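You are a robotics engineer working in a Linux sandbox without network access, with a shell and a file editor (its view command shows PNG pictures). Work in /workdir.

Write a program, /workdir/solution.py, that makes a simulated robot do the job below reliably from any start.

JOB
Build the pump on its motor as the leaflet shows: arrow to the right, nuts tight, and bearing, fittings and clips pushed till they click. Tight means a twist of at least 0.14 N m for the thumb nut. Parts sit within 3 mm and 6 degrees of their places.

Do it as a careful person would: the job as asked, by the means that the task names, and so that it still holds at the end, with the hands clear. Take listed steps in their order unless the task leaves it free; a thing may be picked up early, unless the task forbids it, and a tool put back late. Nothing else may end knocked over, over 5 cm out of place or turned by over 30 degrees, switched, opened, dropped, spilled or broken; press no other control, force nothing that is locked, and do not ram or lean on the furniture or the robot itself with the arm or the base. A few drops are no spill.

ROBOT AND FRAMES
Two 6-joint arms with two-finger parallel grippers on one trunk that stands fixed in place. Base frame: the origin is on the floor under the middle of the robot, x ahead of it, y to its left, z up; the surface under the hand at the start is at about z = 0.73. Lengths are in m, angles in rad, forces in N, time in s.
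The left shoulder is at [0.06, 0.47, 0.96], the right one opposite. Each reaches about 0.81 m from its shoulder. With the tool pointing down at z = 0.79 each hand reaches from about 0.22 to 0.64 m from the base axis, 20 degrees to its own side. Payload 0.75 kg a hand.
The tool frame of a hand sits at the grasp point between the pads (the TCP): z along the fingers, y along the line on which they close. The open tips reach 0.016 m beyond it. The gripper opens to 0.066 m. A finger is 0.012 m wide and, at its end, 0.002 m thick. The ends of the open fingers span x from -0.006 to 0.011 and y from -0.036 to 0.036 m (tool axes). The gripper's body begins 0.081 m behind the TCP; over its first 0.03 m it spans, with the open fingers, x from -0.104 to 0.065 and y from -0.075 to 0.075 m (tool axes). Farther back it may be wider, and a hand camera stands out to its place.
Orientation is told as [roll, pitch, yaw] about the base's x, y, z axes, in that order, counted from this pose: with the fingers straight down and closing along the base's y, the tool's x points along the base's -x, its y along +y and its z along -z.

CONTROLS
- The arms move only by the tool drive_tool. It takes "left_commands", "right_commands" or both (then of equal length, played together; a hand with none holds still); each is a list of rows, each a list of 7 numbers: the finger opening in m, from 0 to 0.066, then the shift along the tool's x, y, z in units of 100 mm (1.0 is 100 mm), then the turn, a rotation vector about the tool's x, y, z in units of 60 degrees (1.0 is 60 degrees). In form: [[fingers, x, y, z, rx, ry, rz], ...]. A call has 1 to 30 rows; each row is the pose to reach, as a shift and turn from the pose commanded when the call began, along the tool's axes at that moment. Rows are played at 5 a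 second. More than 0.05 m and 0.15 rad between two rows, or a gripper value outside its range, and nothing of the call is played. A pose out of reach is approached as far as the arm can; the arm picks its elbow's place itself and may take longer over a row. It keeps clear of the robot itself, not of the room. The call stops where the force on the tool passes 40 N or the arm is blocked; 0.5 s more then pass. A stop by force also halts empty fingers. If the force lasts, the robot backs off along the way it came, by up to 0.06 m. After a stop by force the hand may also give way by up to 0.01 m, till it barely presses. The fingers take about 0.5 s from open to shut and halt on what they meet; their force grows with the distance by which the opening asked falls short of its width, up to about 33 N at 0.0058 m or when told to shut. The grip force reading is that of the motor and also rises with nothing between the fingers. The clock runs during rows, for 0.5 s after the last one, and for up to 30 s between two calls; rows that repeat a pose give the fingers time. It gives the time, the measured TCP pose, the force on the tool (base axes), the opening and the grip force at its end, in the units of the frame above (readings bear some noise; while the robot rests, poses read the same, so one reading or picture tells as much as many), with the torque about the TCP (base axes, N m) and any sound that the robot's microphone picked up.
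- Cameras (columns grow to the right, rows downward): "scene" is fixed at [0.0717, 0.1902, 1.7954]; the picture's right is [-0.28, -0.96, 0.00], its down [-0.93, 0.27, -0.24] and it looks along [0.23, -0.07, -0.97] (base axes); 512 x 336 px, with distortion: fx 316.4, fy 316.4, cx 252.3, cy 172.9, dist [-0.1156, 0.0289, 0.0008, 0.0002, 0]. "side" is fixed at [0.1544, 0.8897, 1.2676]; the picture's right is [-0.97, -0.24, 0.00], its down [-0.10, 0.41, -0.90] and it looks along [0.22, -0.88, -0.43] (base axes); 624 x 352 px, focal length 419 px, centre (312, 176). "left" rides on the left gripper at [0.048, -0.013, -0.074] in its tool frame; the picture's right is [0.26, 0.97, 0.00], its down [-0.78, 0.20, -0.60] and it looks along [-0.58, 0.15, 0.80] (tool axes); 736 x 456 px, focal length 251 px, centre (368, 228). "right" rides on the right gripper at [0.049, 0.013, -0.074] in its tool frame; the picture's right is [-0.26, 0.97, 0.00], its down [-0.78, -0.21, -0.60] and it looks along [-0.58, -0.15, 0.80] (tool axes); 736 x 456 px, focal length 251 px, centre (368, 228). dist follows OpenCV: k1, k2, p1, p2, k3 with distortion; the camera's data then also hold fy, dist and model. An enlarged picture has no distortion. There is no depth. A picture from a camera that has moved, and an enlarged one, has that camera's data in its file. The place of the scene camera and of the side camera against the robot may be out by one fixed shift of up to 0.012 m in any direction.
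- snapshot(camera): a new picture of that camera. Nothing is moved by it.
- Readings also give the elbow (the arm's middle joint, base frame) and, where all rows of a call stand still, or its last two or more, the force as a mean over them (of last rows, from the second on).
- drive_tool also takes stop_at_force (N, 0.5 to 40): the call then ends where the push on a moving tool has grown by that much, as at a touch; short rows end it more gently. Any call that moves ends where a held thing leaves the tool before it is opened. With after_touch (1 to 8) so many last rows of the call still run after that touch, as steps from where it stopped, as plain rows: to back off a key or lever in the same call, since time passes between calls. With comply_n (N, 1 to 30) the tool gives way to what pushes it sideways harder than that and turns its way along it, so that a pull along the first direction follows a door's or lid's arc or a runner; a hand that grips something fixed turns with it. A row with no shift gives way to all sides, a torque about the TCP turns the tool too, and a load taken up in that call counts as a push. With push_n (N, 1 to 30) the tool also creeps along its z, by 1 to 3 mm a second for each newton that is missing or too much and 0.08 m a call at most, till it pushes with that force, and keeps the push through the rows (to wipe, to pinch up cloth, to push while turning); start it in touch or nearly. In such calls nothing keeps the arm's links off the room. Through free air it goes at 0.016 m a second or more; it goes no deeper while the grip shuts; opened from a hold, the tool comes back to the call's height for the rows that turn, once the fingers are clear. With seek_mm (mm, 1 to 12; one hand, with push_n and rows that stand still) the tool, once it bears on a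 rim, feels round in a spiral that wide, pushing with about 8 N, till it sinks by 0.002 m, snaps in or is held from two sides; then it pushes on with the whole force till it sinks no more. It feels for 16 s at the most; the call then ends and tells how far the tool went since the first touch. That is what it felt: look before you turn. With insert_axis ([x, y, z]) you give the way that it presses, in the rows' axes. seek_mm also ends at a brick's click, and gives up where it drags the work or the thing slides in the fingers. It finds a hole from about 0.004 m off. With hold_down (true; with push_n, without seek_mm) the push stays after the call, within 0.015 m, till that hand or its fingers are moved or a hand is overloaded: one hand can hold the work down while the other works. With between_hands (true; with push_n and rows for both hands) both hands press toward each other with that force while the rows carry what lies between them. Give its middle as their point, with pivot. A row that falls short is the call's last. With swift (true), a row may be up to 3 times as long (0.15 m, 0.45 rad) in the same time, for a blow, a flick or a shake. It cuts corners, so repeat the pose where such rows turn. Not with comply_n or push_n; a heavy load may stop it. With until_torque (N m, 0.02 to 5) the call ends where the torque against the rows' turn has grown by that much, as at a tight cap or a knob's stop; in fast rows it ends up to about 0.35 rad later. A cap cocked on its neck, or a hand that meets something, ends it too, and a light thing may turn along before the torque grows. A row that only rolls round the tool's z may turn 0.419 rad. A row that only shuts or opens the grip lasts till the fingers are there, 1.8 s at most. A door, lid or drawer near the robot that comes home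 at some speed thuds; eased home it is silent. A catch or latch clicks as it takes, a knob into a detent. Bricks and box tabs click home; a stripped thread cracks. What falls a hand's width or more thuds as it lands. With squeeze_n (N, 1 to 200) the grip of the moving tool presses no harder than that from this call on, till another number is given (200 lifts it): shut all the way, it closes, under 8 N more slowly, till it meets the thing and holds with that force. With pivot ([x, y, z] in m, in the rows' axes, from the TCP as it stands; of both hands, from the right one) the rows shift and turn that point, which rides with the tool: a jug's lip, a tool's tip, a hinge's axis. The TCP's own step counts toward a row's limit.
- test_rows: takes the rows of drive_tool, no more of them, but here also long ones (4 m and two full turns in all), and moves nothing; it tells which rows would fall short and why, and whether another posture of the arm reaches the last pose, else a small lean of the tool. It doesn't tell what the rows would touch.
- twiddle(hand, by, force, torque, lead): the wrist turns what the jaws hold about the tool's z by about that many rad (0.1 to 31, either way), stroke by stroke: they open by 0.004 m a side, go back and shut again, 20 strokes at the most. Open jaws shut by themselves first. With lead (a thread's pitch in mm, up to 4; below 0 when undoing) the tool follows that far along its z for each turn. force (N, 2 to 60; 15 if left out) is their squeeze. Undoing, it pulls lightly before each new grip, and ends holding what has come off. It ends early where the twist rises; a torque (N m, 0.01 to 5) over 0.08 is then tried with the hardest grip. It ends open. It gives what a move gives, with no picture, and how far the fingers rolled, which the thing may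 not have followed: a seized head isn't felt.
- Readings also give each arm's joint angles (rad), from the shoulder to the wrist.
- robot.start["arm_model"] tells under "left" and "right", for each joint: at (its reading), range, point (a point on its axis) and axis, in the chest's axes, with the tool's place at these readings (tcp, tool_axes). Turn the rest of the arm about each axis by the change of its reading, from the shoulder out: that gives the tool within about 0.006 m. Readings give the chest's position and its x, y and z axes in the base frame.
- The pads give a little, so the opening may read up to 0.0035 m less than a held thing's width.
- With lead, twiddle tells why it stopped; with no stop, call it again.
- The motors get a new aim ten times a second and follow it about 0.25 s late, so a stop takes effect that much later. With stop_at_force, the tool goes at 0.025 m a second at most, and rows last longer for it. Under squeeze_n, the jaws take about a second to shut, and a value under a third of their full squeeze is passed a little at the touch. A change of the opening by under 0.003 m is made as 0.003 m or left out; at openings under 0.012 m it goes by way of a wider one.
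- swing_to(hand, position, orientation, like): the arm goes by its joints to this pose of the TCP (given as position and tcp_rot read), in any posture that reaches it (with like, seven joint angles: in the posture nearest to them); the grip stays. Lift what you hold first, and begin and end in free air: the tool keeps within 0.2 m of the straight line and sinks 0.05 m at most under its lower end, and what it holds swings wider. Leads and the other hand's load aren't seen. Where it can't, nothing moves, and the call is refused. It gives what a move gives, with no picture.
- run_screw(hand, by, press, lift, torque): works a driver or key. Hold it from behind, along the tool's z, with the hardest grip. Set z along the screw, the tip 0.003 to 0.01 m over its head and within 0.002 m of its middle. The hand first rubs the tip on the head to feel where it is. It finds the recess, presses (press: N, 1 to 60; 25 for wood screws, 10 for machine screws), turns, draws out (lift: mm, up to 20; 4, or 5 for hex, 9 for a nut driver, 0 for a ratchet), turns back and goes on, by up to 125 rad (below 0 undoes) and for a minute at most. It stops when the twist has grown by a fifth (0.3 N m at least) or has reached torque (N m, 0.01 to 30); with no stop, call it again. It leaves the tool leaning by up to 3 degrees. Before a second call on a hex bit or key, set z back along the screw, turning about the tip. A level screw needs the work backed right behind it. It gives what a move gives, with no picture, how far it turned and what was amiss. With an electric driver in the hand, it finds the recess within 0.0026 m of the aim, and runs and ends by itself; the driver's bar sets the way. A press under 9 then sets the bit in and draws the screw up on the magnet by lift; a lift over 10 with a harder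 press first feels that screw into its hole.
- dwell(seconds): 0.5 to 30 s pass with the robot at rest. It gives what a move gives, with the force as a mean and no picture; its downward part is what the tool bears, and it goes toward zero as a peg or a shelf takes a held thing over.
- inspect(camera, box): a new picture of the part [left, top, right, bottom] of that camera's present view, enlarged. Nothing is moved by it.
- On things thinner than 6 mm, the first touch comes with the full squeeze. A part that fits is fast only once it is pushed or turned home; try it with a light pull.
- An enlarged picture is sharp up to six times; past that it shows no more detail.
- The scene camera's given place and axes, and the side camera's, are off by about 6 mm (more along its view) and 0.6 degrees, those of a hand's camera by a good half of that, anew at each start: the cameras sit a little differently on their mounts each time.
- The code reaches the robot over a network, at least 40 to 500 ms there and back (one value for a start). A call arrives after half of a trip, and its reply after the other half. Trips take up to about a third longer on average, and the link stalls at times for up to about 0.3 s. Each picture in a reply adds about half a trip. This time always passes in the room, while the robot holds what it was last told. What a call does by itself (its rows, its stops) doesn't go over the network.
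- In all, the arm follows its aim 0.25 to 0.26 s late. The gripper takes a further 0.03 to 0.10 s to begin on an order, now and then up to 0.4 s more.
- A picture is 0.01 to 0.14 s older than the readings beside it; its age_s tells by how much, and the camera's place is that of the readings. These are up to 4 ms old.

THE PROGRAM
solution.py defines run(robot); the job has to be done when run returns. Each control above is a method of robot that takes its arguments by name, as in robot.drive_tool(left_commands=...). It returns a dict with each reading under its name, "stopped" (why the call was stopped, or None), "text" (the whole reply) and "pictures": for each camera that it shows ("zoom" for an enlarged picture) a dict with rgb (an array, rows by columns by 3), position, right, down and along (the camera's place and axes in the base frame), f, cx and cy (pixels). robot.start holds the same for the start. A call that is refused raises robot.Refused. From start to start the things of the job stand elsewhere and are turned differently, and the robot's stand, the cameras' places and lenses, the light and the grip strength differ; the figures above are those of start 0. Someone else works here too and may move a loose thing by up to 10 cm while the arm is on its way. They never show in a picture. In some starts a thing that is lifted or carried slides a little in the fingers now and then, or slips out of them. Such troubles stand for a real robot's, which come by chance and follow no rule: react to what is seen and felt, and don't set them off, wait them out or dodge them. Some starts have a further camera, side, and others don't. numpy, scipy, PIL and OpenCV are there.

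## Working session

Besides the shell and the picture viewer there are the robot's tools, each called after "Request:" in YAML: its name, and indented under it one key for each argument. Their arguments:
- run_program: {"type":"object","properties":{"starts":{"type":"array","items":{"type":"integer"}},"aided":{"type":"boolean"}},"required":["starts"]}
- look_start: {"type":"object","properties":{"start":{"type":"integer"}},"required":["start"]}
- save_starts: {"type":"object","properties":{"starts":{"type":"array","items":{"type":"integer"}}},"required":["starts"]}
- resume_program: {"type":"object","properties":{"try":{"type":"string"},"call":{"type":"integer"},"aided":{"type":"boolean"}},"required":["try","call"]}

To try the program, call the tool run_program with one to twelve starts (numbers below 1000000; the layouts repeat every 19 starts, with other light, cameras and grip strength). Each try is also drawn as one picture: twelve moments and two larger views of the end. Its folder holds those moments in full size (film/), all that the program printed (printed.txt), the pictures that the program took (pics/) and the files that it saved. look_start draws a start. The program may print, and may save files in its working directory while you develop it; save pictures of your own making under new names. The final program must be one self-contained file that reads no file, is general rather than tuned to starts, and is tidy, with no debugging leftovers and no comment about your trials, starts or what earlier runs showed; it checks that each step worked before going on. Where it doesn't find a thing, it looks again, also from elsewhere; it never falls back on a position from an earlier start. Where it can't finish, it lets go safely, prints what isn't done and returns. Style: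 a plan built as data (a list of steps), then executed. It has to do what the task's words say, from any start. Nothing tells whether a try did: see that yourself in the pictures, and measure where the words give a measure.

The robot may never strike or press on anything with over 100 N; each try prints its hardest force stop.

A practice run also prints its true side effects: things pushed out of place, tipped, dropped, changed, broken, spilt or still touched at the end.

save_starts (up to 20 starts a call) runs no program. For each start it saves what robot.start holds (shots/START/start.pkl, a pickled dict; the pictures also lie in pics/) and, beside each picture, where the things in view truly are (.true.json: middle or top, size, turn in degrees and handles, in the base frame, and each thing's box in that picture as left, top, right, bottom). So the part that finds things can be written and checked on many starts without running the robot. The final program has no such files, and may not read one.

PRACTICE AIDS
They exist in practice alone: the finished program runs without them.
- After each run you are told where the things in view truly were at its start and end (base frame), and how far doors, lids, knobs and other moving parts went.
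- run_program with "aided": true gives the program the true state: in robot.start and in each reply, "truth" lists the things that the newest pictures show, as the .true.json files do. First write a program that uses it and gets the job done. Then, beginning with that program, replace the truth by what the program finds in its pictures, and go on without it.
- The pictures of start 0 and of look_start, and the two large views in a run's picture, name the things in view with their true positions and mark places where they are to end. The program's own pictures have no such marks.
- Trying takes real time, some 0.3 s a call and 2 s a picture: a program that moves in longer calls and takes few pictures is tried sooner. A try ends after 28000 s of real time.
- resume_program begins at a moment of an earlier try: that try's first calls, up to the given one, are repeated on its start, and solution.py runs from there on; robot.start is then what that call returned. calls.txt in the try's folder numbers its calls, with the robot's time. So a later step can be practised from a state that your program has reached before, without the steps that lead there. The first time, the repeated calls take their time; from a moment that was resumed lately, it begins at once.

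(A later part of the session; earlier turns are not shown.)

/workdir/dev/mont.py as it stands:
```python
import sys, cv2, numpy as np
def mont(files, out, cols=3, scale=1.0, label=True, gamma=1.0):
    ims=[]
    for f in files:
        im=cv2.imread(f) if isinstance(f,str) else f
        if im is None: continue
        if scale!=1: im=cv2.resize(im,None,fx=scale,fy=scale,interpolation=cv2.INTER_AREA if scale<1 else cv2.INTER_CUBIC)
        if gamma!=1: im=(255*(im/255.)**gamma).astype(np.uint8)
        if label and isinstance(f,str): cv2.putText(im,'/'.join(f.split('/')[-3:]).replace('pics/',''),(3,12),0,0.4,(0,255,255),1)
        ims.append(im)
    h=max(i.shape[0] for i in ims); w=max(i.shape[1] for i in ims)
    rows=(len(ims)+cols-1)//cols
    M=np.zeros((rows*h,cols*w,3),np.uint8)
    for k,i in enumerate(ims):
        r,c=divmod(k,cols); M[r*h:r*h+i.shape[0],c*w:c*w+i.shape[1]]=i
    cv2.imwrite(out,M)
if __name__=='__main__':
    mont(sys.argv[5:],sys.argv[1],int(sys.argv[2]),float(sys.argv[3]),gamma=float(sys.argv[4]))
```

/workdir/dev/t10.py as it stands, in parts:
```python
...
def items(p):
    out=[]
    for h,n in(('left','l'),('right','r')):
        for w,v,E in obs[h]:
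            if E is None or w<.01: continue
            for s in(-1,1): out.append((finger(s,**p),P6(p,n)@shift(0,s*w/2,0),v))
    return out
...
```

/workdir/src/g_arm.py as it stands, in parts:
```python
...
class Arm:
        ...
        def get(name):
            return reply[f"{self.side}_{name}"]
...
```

View /workdir/dev/m.png

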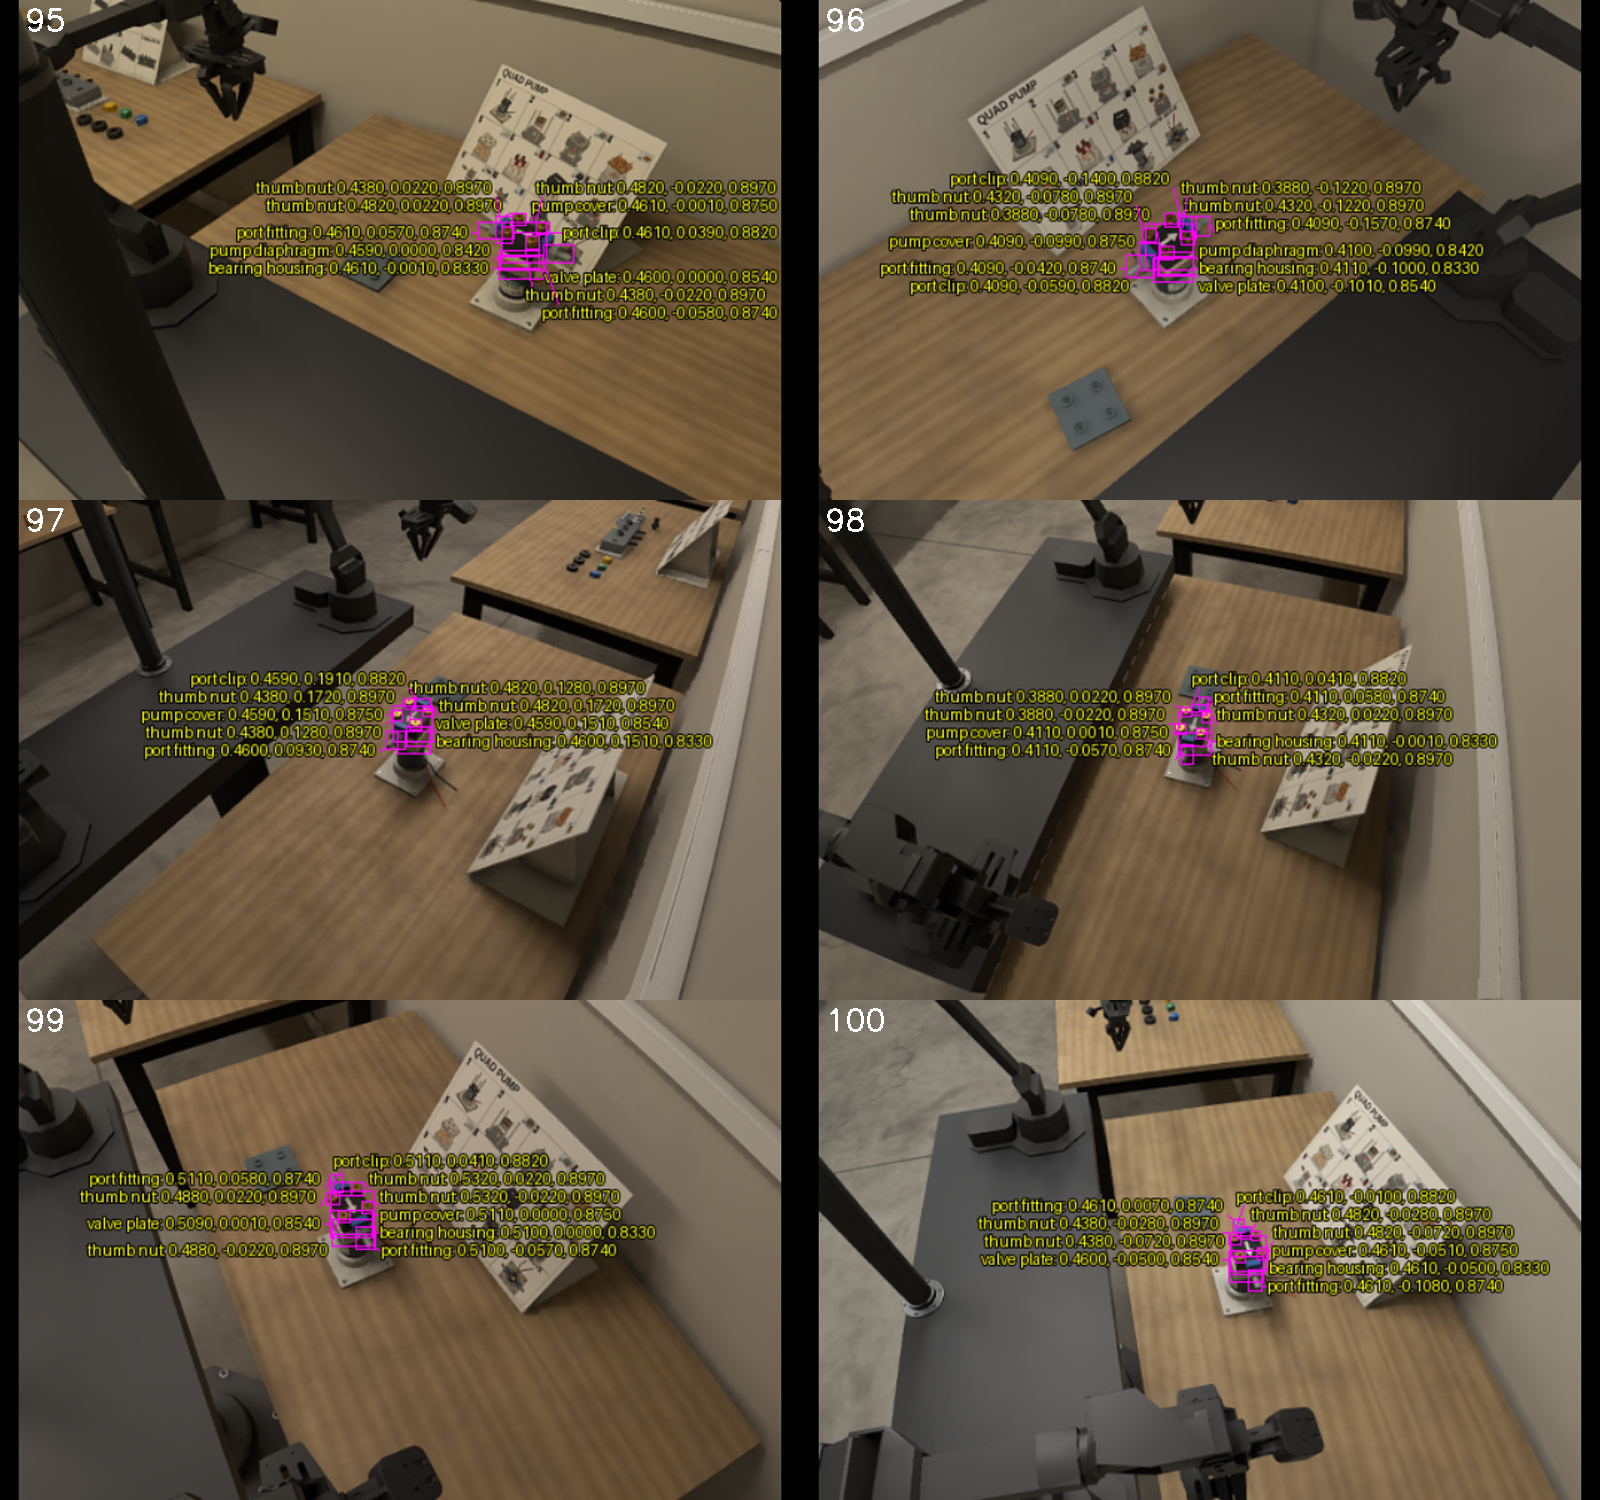

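View /workdir/dev/m2.png

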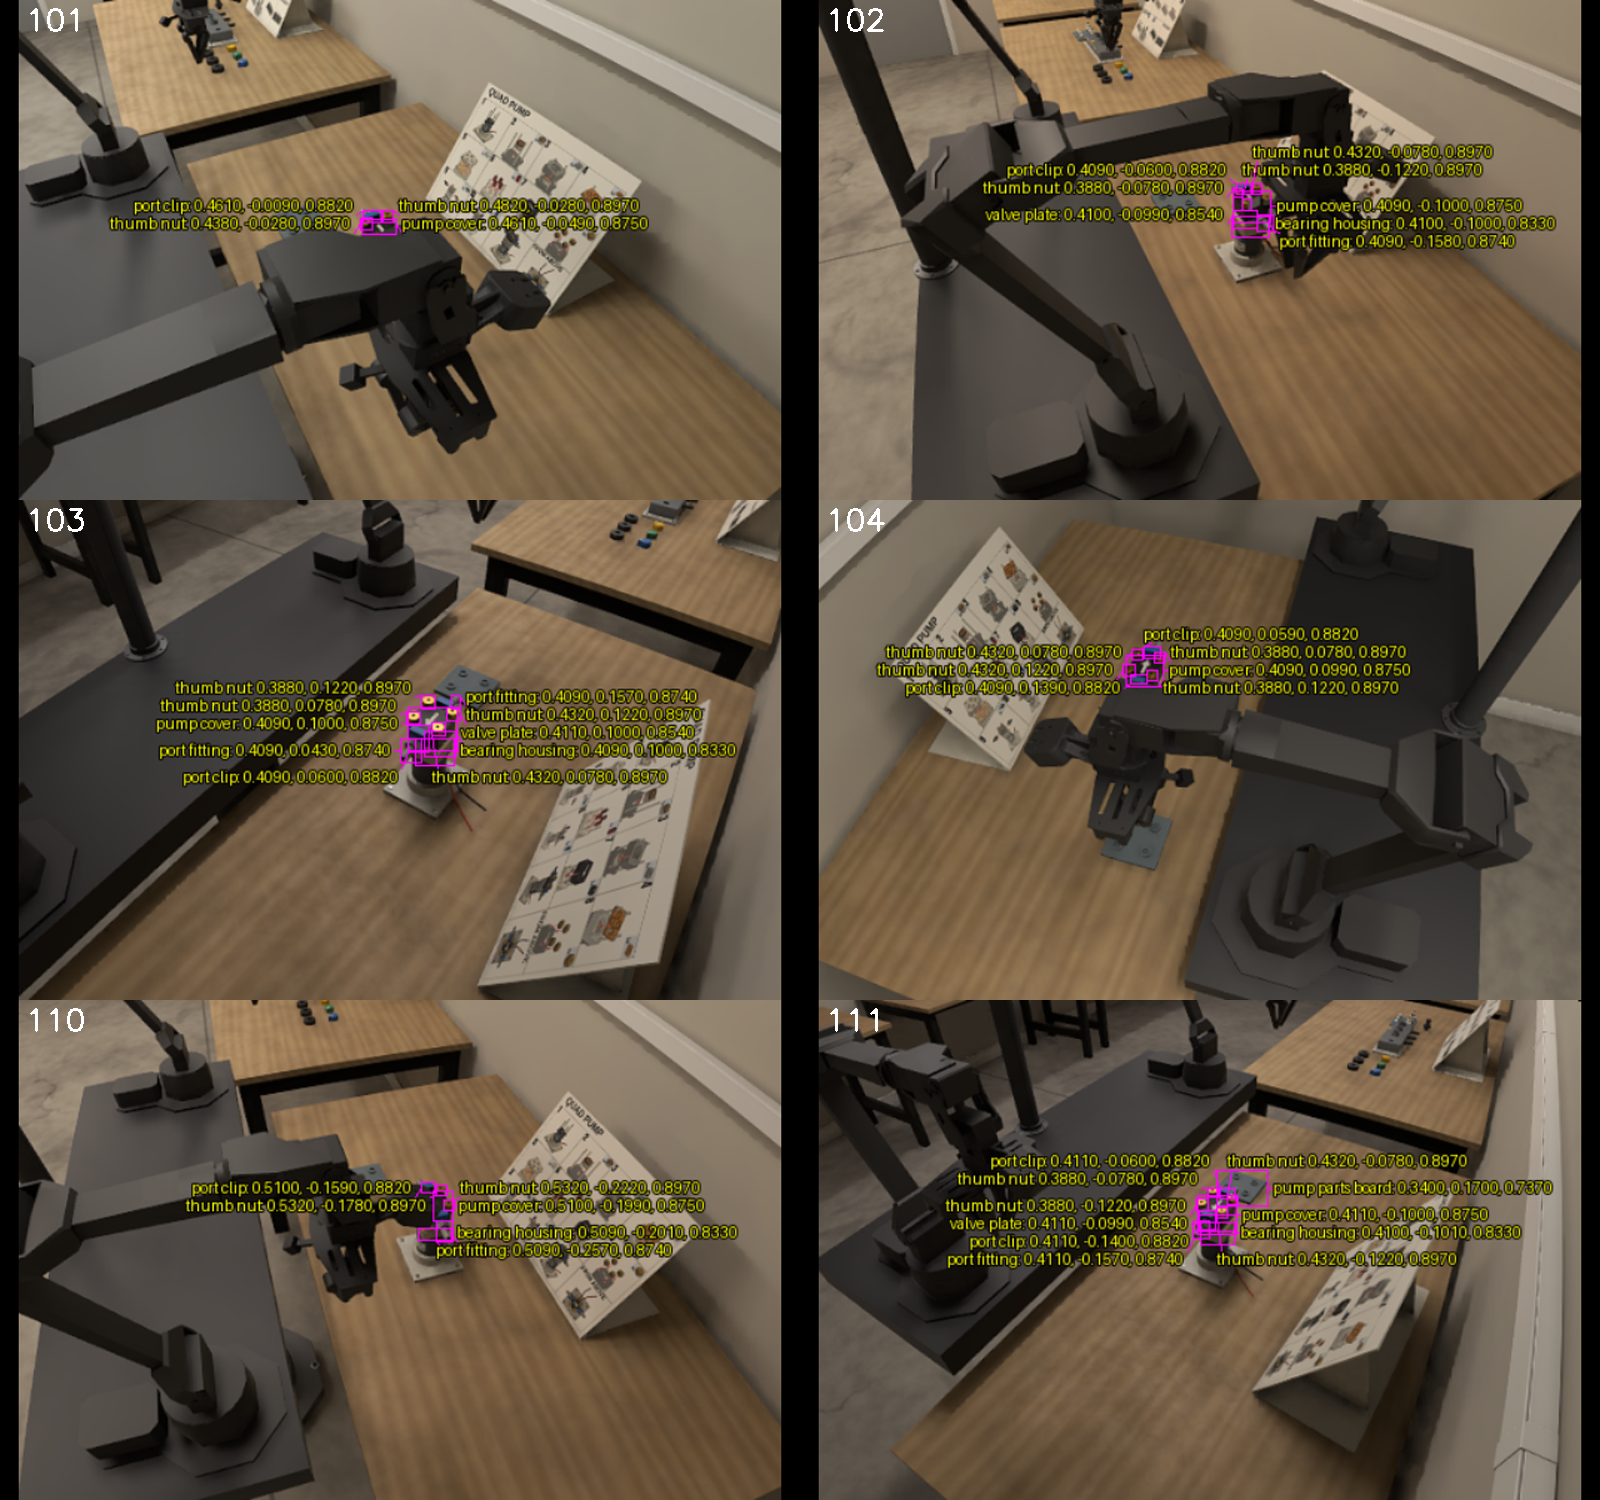

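```bash
cd /workdir && python3 - <<'EOF'
import cv2,numpy as np
C={95:(525,245),97:(410,225),98:(395,230),99:(352,215),100:(447,255),101:(378,225),102:(452,210),103:(432,228),110:(435,212)}
T=[]
def tile(im,s):
    im=cv2.resize((255*(im/255.)**.7).astype(np.uint8),(320,320),interpolation=cv2.INTER_CUBIC); cv2.putText(im,str(s),(5,25),0,.8,(255,255,255),2); T.append(im)
for s,(x,y) in C.items():
    im=cv2.imread(f'runs/090_start{s}/film.png')[600:1000,0:640]; x,y=int(x/1.25),int(y/1.25)
    tile(im[y-42:y+42,x-42:x+42],s)
tile(cv2.imread('runs/090_start101/film.png')[640:860,1060:1280],'101 hand')
cv2.imwrite('dev/m.png',np.vstack([np.hstack(T[:5]),np.hstack(T[5:])]))
EOF
grep -n "class Clicking" -A32 solution.py; grep -n "^TIGHT\|TIGHT =\|TIGHT," solution.py | head -3
```

```text
2310:class Clicking(Joint):
2311-    """A part that is pushed till it is heard to click."""
2312-
2313-    def __init__(self, shop, step):
2314-        super().__init__(shop, step)
2315-        self.clicks = self.heard()
2316-        self.forces = PUSHES[:-2] if self.seat[2, 2] > 0.5 else PUSHES
2317-
2318-    def heard(self):
2319-        return sum(arm.clicks for arm in self.shop.arms)
2320-
2321-    def clicked(self):
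2322-        return self.heard() > self.clicks
2323-
2324-    def drive(self):
2325-        """Leans harder and harder on the part, till it clicks or the fingers slide on it. One that lies level might
2326-        fall out unclicked, so it gets the whole force while it is held."""
2327-        arm = self.arm
2328-        arm.glide(self.tool(-0.001), 0.003, free=False)
2329-        limit = arm.tool()[:3, 3] @ self.world()[:3, 2] - max(self.look()[2], 0) - 0.006
2330-        for force in itertools.takewhile(lambda _: not self.clicked(), self.forces):
2331-            self.lean(force)
2332-            if self.clicked() or arm.tool()[:3, 3] @ self.world()[:3, 2] < limit:
2333-                return
2334-            if self.look()[2] > self.step.entry - ENTERED:
2335-                self.inside, self.forces = False, [more for more in self.forces if more > force] or [force]
2336-                raise Setback(f"the {self.step.name} has been drawn out again")
2337-
2338-    def finish(self):
2339-        self.check()
2340-        if not self.clicked():
2341-            self.push(PUSHES, self.clicked)
2342-            self.check()
2353:TIGHT, WRIST_FRICTION = 0.14, 0.025
```

View /workdir/dev/m.png

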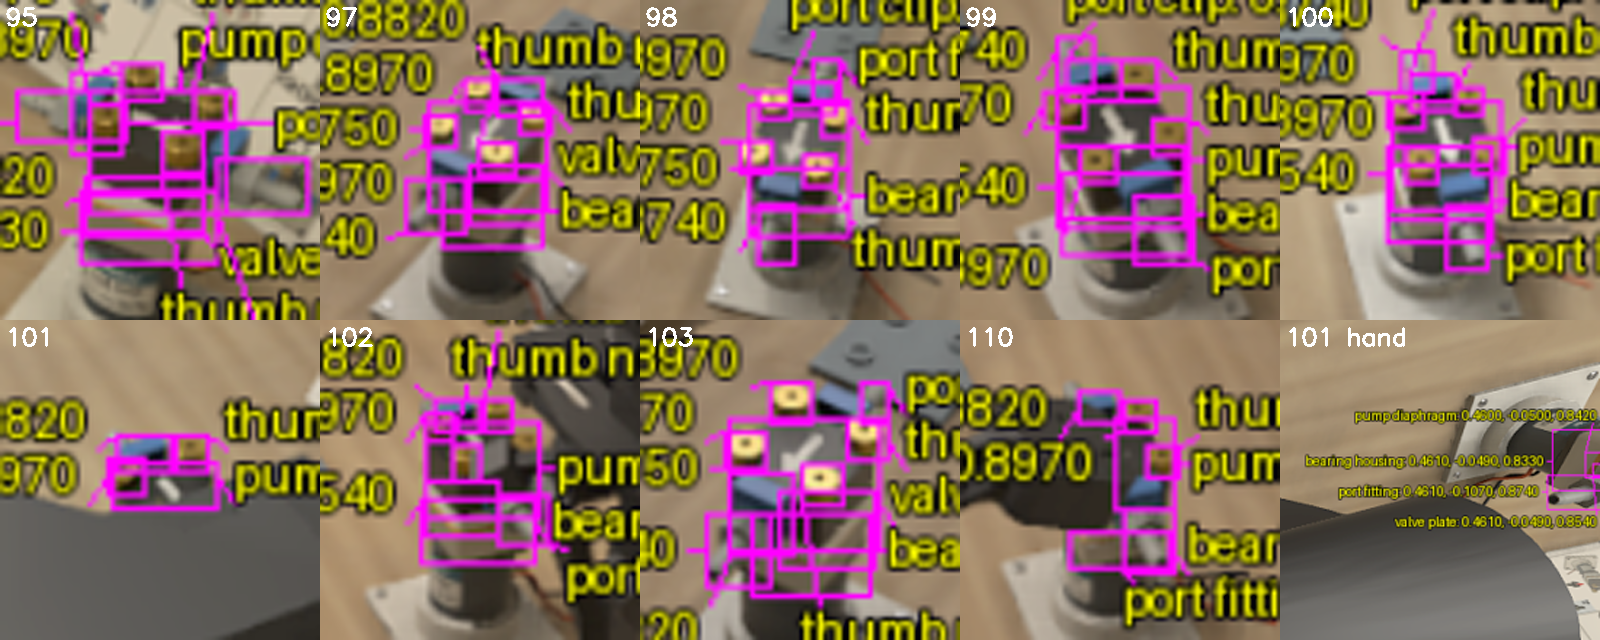

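```bash
cd /workdir && for s in 101 102; do grep inspect runs/090_start$s/calls.txt | tail -1; tail -1 runs/090_start$s/calls.txt; done; ls -d runs/08[678]*; head -3 runs/088*/calls.txt | head
```

```text
1403 2367.7 s inspect
1404 2373.4 s drive_tool
1324 2656.3 s inspect
1325 2661.9 s drive_tool
runs/086_start72
runs/087_start72
runs/088_start72
1 2.7 s swing_to
2 4.2 s drive_tool
3 5.5 s drive_tool
```

```bash
cd /workdir && cat > solution.py <<'EOF'
def run(robot):
    for reply in (robot.start, robot.snapshot(camera="right"), robot.snapshot(camera="left")):
        print([(t["name"], t["centre"], t["yaw"]) for t in reply.get("truth", []) if "clip" in t["name"]])
EOF
```

```text
(no output)
```

Request:
resume_program:
  try: "090_start101"
  call: 1403
  aided: true

```text
start 101: the program ran to its end; ended at 2368 s after 2 calls; force stops 0; side effects: none; picture: runs/091_start101/film.png
truly, at the start (base frame, m): bearing housing middle [0.336, -0.113, 0.741], turned 159.0 degrees; pump diaphragm middle [0.345, 0.049, 0.735], turned 90.0 degrees; valve plate middle [0.483, 0.112, 0.736], turned -68.0 degrees; valve cartridge middle [0.662, 0.193, 0.739], turned -158.0 degrees; valve cartridge middle [0.609, 0.107, 0.739], turned 55.0 degrees; valve cartridge middle [0.591, -0.036, 0.739], turned 107.0 degrees; valve cartridge middle [0.257, 0.039, 0.739], turned -29.0 degrees; pump cover middle [0.573, -0.305, 0.745], turned -123.0 degrees; drive bearing middle [0.268, 0.162, 0.737], turned 43.0 degrees; thumb nut middle [0.355, -0.246, 0.737], turned 124.0 degrees; thumb nut middle [0.393, -0.192, 0.737], turned 102.0 degrees; thumb nut middle [0.541, -0.207, 0.737], turned -91.0 degrees; thumb nut middle [0.5, -0.241, 0.737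], turned -64.0 degrees; port fitting middle [0.378, 0.364, 0.742], turned 94.0 degrees; port clip middle [0.503, -0.296, 0.737], turned -88.0 degrees; port fitting middle [0.338, -0.345, 0.742], turned 82.0 degrees
truly, at the end (base frame, m): bearing housing middle [0.461, -0.049, 0.833], turned -90.0 degrees; pump diaphragm middle [0.46, -0.05, 0.842], turned 90.0 degrees; valve plate middle [0.461, -0.049, 0.854], turned 180.0 degrees; valve cartridge middle [0.46, -0.033, 0.861], turned -118.0 degrees; valve cartridge middle [0.46, -0.065, 0.862], turned -78.0 degrees; valve cartridge middle [0.444, -0.05, 0.861], turned 32.0 degrees; valve cartridge middle [0.476, -0.049, 0.861], turned -79.0 degrees; pump cover middle [0.461, -0.049, 0.875], turned -90.0 degrees; drive bearing middle [0.46, -0.05, 0.829], turned 163.0 degrees; thumb nut middle [0.482, -0.072, 0.897], turned 125.0 degrees; thumb nut middle [0.438, -0.028, 0.897], turned 138.0 degrees; thumb nut middle [0.482, -0.028, 0.897], turned -35.0 degrees; thumb nut middle [0.438, -0.072, 0.897], turned 47.0 degrees; port fitting middle [0.461, 0.008, 0.874], turned 180.0 degrees; port clip middle [0.461, -0.009, 0.882], turned -90.0 degrees; port fitting middle [0.461, -0.107, 0.874], turned 0.0 degrees
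[('port clip', [0.461, -0.009, 0.882], -90.0)]
[('port clip', [0.461, -0.009, 0.882], -90.0)]
[('port clip', [0.461, -0.009, 0.882], -90.0)]
```

Request:
resume_program:
  try: "090_start102"
  call: 1324
  aided: true

```text
start 102: the program ran to its end; ended at 2657 s after 2 calls; force stops 0; side effects: none; picture: runs/092_start102/film.png
truly, at the start (base frame, m): bearing housing middle [0.449, 0.073, 0.741], turned -39.0 degrees; pump diaphragm middle [0.542, -0.221, 0.735], turned 122.0 degrees; valve plate middle [0.568, -0.037, 0.736], turned -142.0 degrees; valve cartridge middle [0.36, 0.033, 0.739], turned 147.0 degrees; valve cartridge middle [0.307, -0.159, 0.739], turned 118.0 degrees; valve cartridge middle [0.24, 0.167, 0.739], turned 9.0 degrees; valve cartridge middle [0.517, 0.225, 0.739], turned -78.0 degrees; pump cover middle [0.285, -0.491, 0.745], turned -159.0 degrees; drive bearing middle [0.276, 0.047, 0.737], turned -91.0 degrees; thumb nut middle [0.246, -0.218, 0.737], turned -112.0 degrees; thumb nut middle [0.279, -0.32, 0.737], turned -130.0 degrees; thumb nut middle [0.303, -0.213, 0.737], turned 7.0 degrees; thumb nut middle [0.452, -0.249, 0.737], turned 8.0 degrees; port fitting middle [0.256, 0.226, 0.742], turned 89.0 degrees; port clip middle [0.381, -0.202, 0.737], turned 133.0 degrees; port fitting middle [0.339, -0.338, 0.742], turned 88.0 degrees
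truly, at the end (base frame, m): bearing housing middle [0.41, -0.1, 0.833], turned -90.0 degrees; pump diaphragm middle [0.41, -0.101, 0.842], turned -180.0 degrees; valve plate middle [0.41, -0.099, 0.854], turned 1.0 degrees; valve cartridge middle [0.426, -0.1, 0.861], turned -163.0 degrees; valve cartridge middle [0.41, -0.083, 0.861], turned 16.0 degrees; valve cartridge middle [0.394, -0.1, 0.861], turned 111.0 degrees; valve cartridge middle [0.411, -0.115, 0.861], turned -152.0 degrees; pump cover middle [0.409, -0.1, 0.875], turned -90.0 degrees; drive bearing middle [0.41, -0.1, 0.829], turned 47.0 degrees; thumb nut middle [0.388, -0.078, 0.897], turned -36.0 degrees; thumb nut middle [0.432, -0.122, 0.897], turned -82.0 degrees; thumb nut middle [0.388, -0.122, 0.897], turned 100.0 degrees; thumb nut middle [0.432, -0.078, 0.897], turned 125.0 degrees; port fitting middle [0.409, -0.043, 0.874], turned 180.0 degrees; port clip middle [0.409, -0.06, 0.882], turned -90.0 degrees; port fitting middle [0.409, -0.158, 0.874], turned 0.0 degrees
[('port clip', [0.409, -0.06, 0.882], -90.0)]
[('port clip', [0.409, -0.06, 0.882], -90.0)]
[('port clip', [0.409, -0.06, 0.882], -90.0)]
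```

```bash
cd /workdir && cp dev/final_090.py solution.py && cmp solution.py runs/090_start111/solution.py && echo restored && wc -l solution.py; ls runs/09[12]*/pics
```

```text
restored
2507 solution.py
runs/091_start101/pics:
1475_zoom.json
1475_zoom.png
1476_right.json
1476_right.png
1477_left.json
1477_left.png

runs/092_start102/pics:
1397_zoom.json
1397_zoom.png
1398_right.json
1398_right.png
1399_left.json
1399_left.png
```

```bash
cd /workdir && python3 dev/mont.py dev/m.png 2 0.8 0.7 runs/091_start101/pics/1475_zoom.png runs/091_start101/pics/1476_right.png runs/092_start102/pics/1397_zoom.png runs/092_start102/pics/1398_right.png; cmp solution.py runs/090_start95/solution.py && python3 -c "import solution; print('final file in place,', len(solution.PLAN), 'steps')"; cat runs/090_*/printed.txt | grep Setback | sort | uniq -c
```

```text
final file in place, 24 steps
      1 Setback: the bearing has slipped from the fingers
      3 Setback: the bearing housing has slipped from the fingers
      1 Setback: the bearing housing isn't where it was
      2 Setback: the cartridge isn't where it was
      3 Setback: the clip has slipped from the fingers
      3 Setback: the diaphragm can't be made out in the fingers
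      1 Setback: the diaphragm has been moved
      1 Setback: the diaphragm isn't where it was
      1 Setback: the fingers don't find the thumb nut 4
      1 Setback: the fingers don't get round the cartridge
      1 Setback: the fingers don't get round the valve plate
      1 Setback: the thumb nut has slipped from the fingers
      1 Setback: the thumb nut isn't where it was
      1 Setback: the valve plate has been moved
```

View /workdir/dev/m.png

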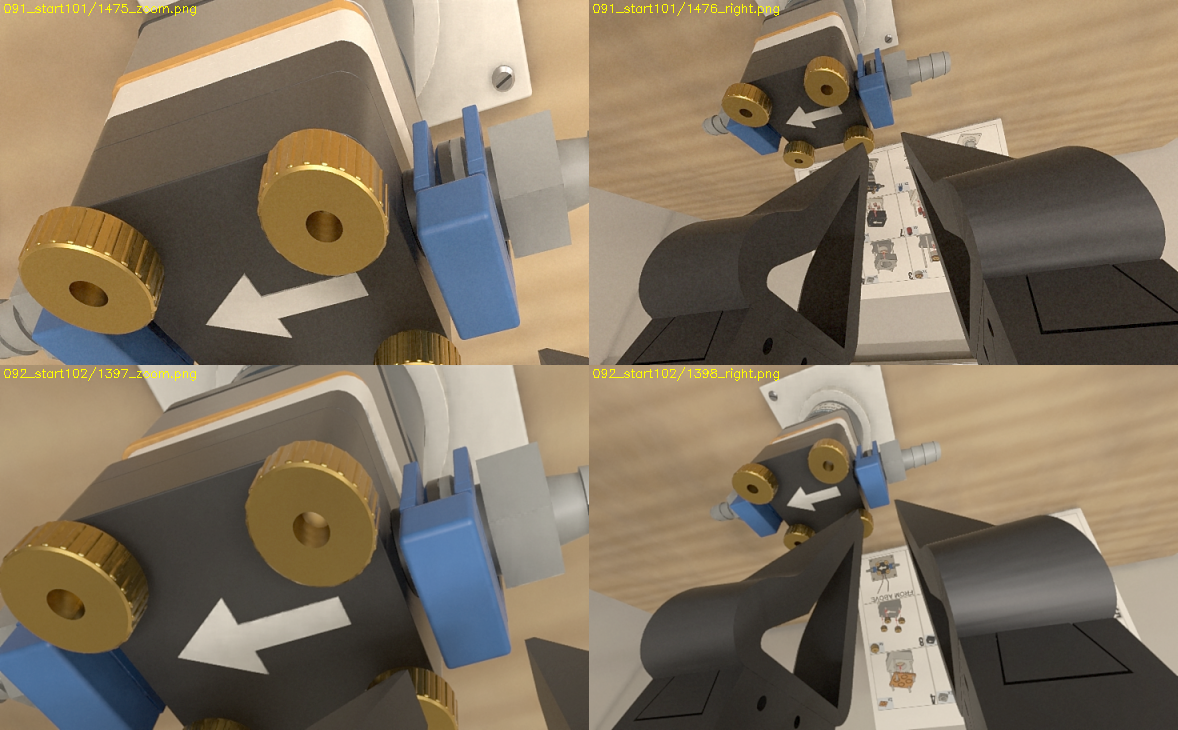

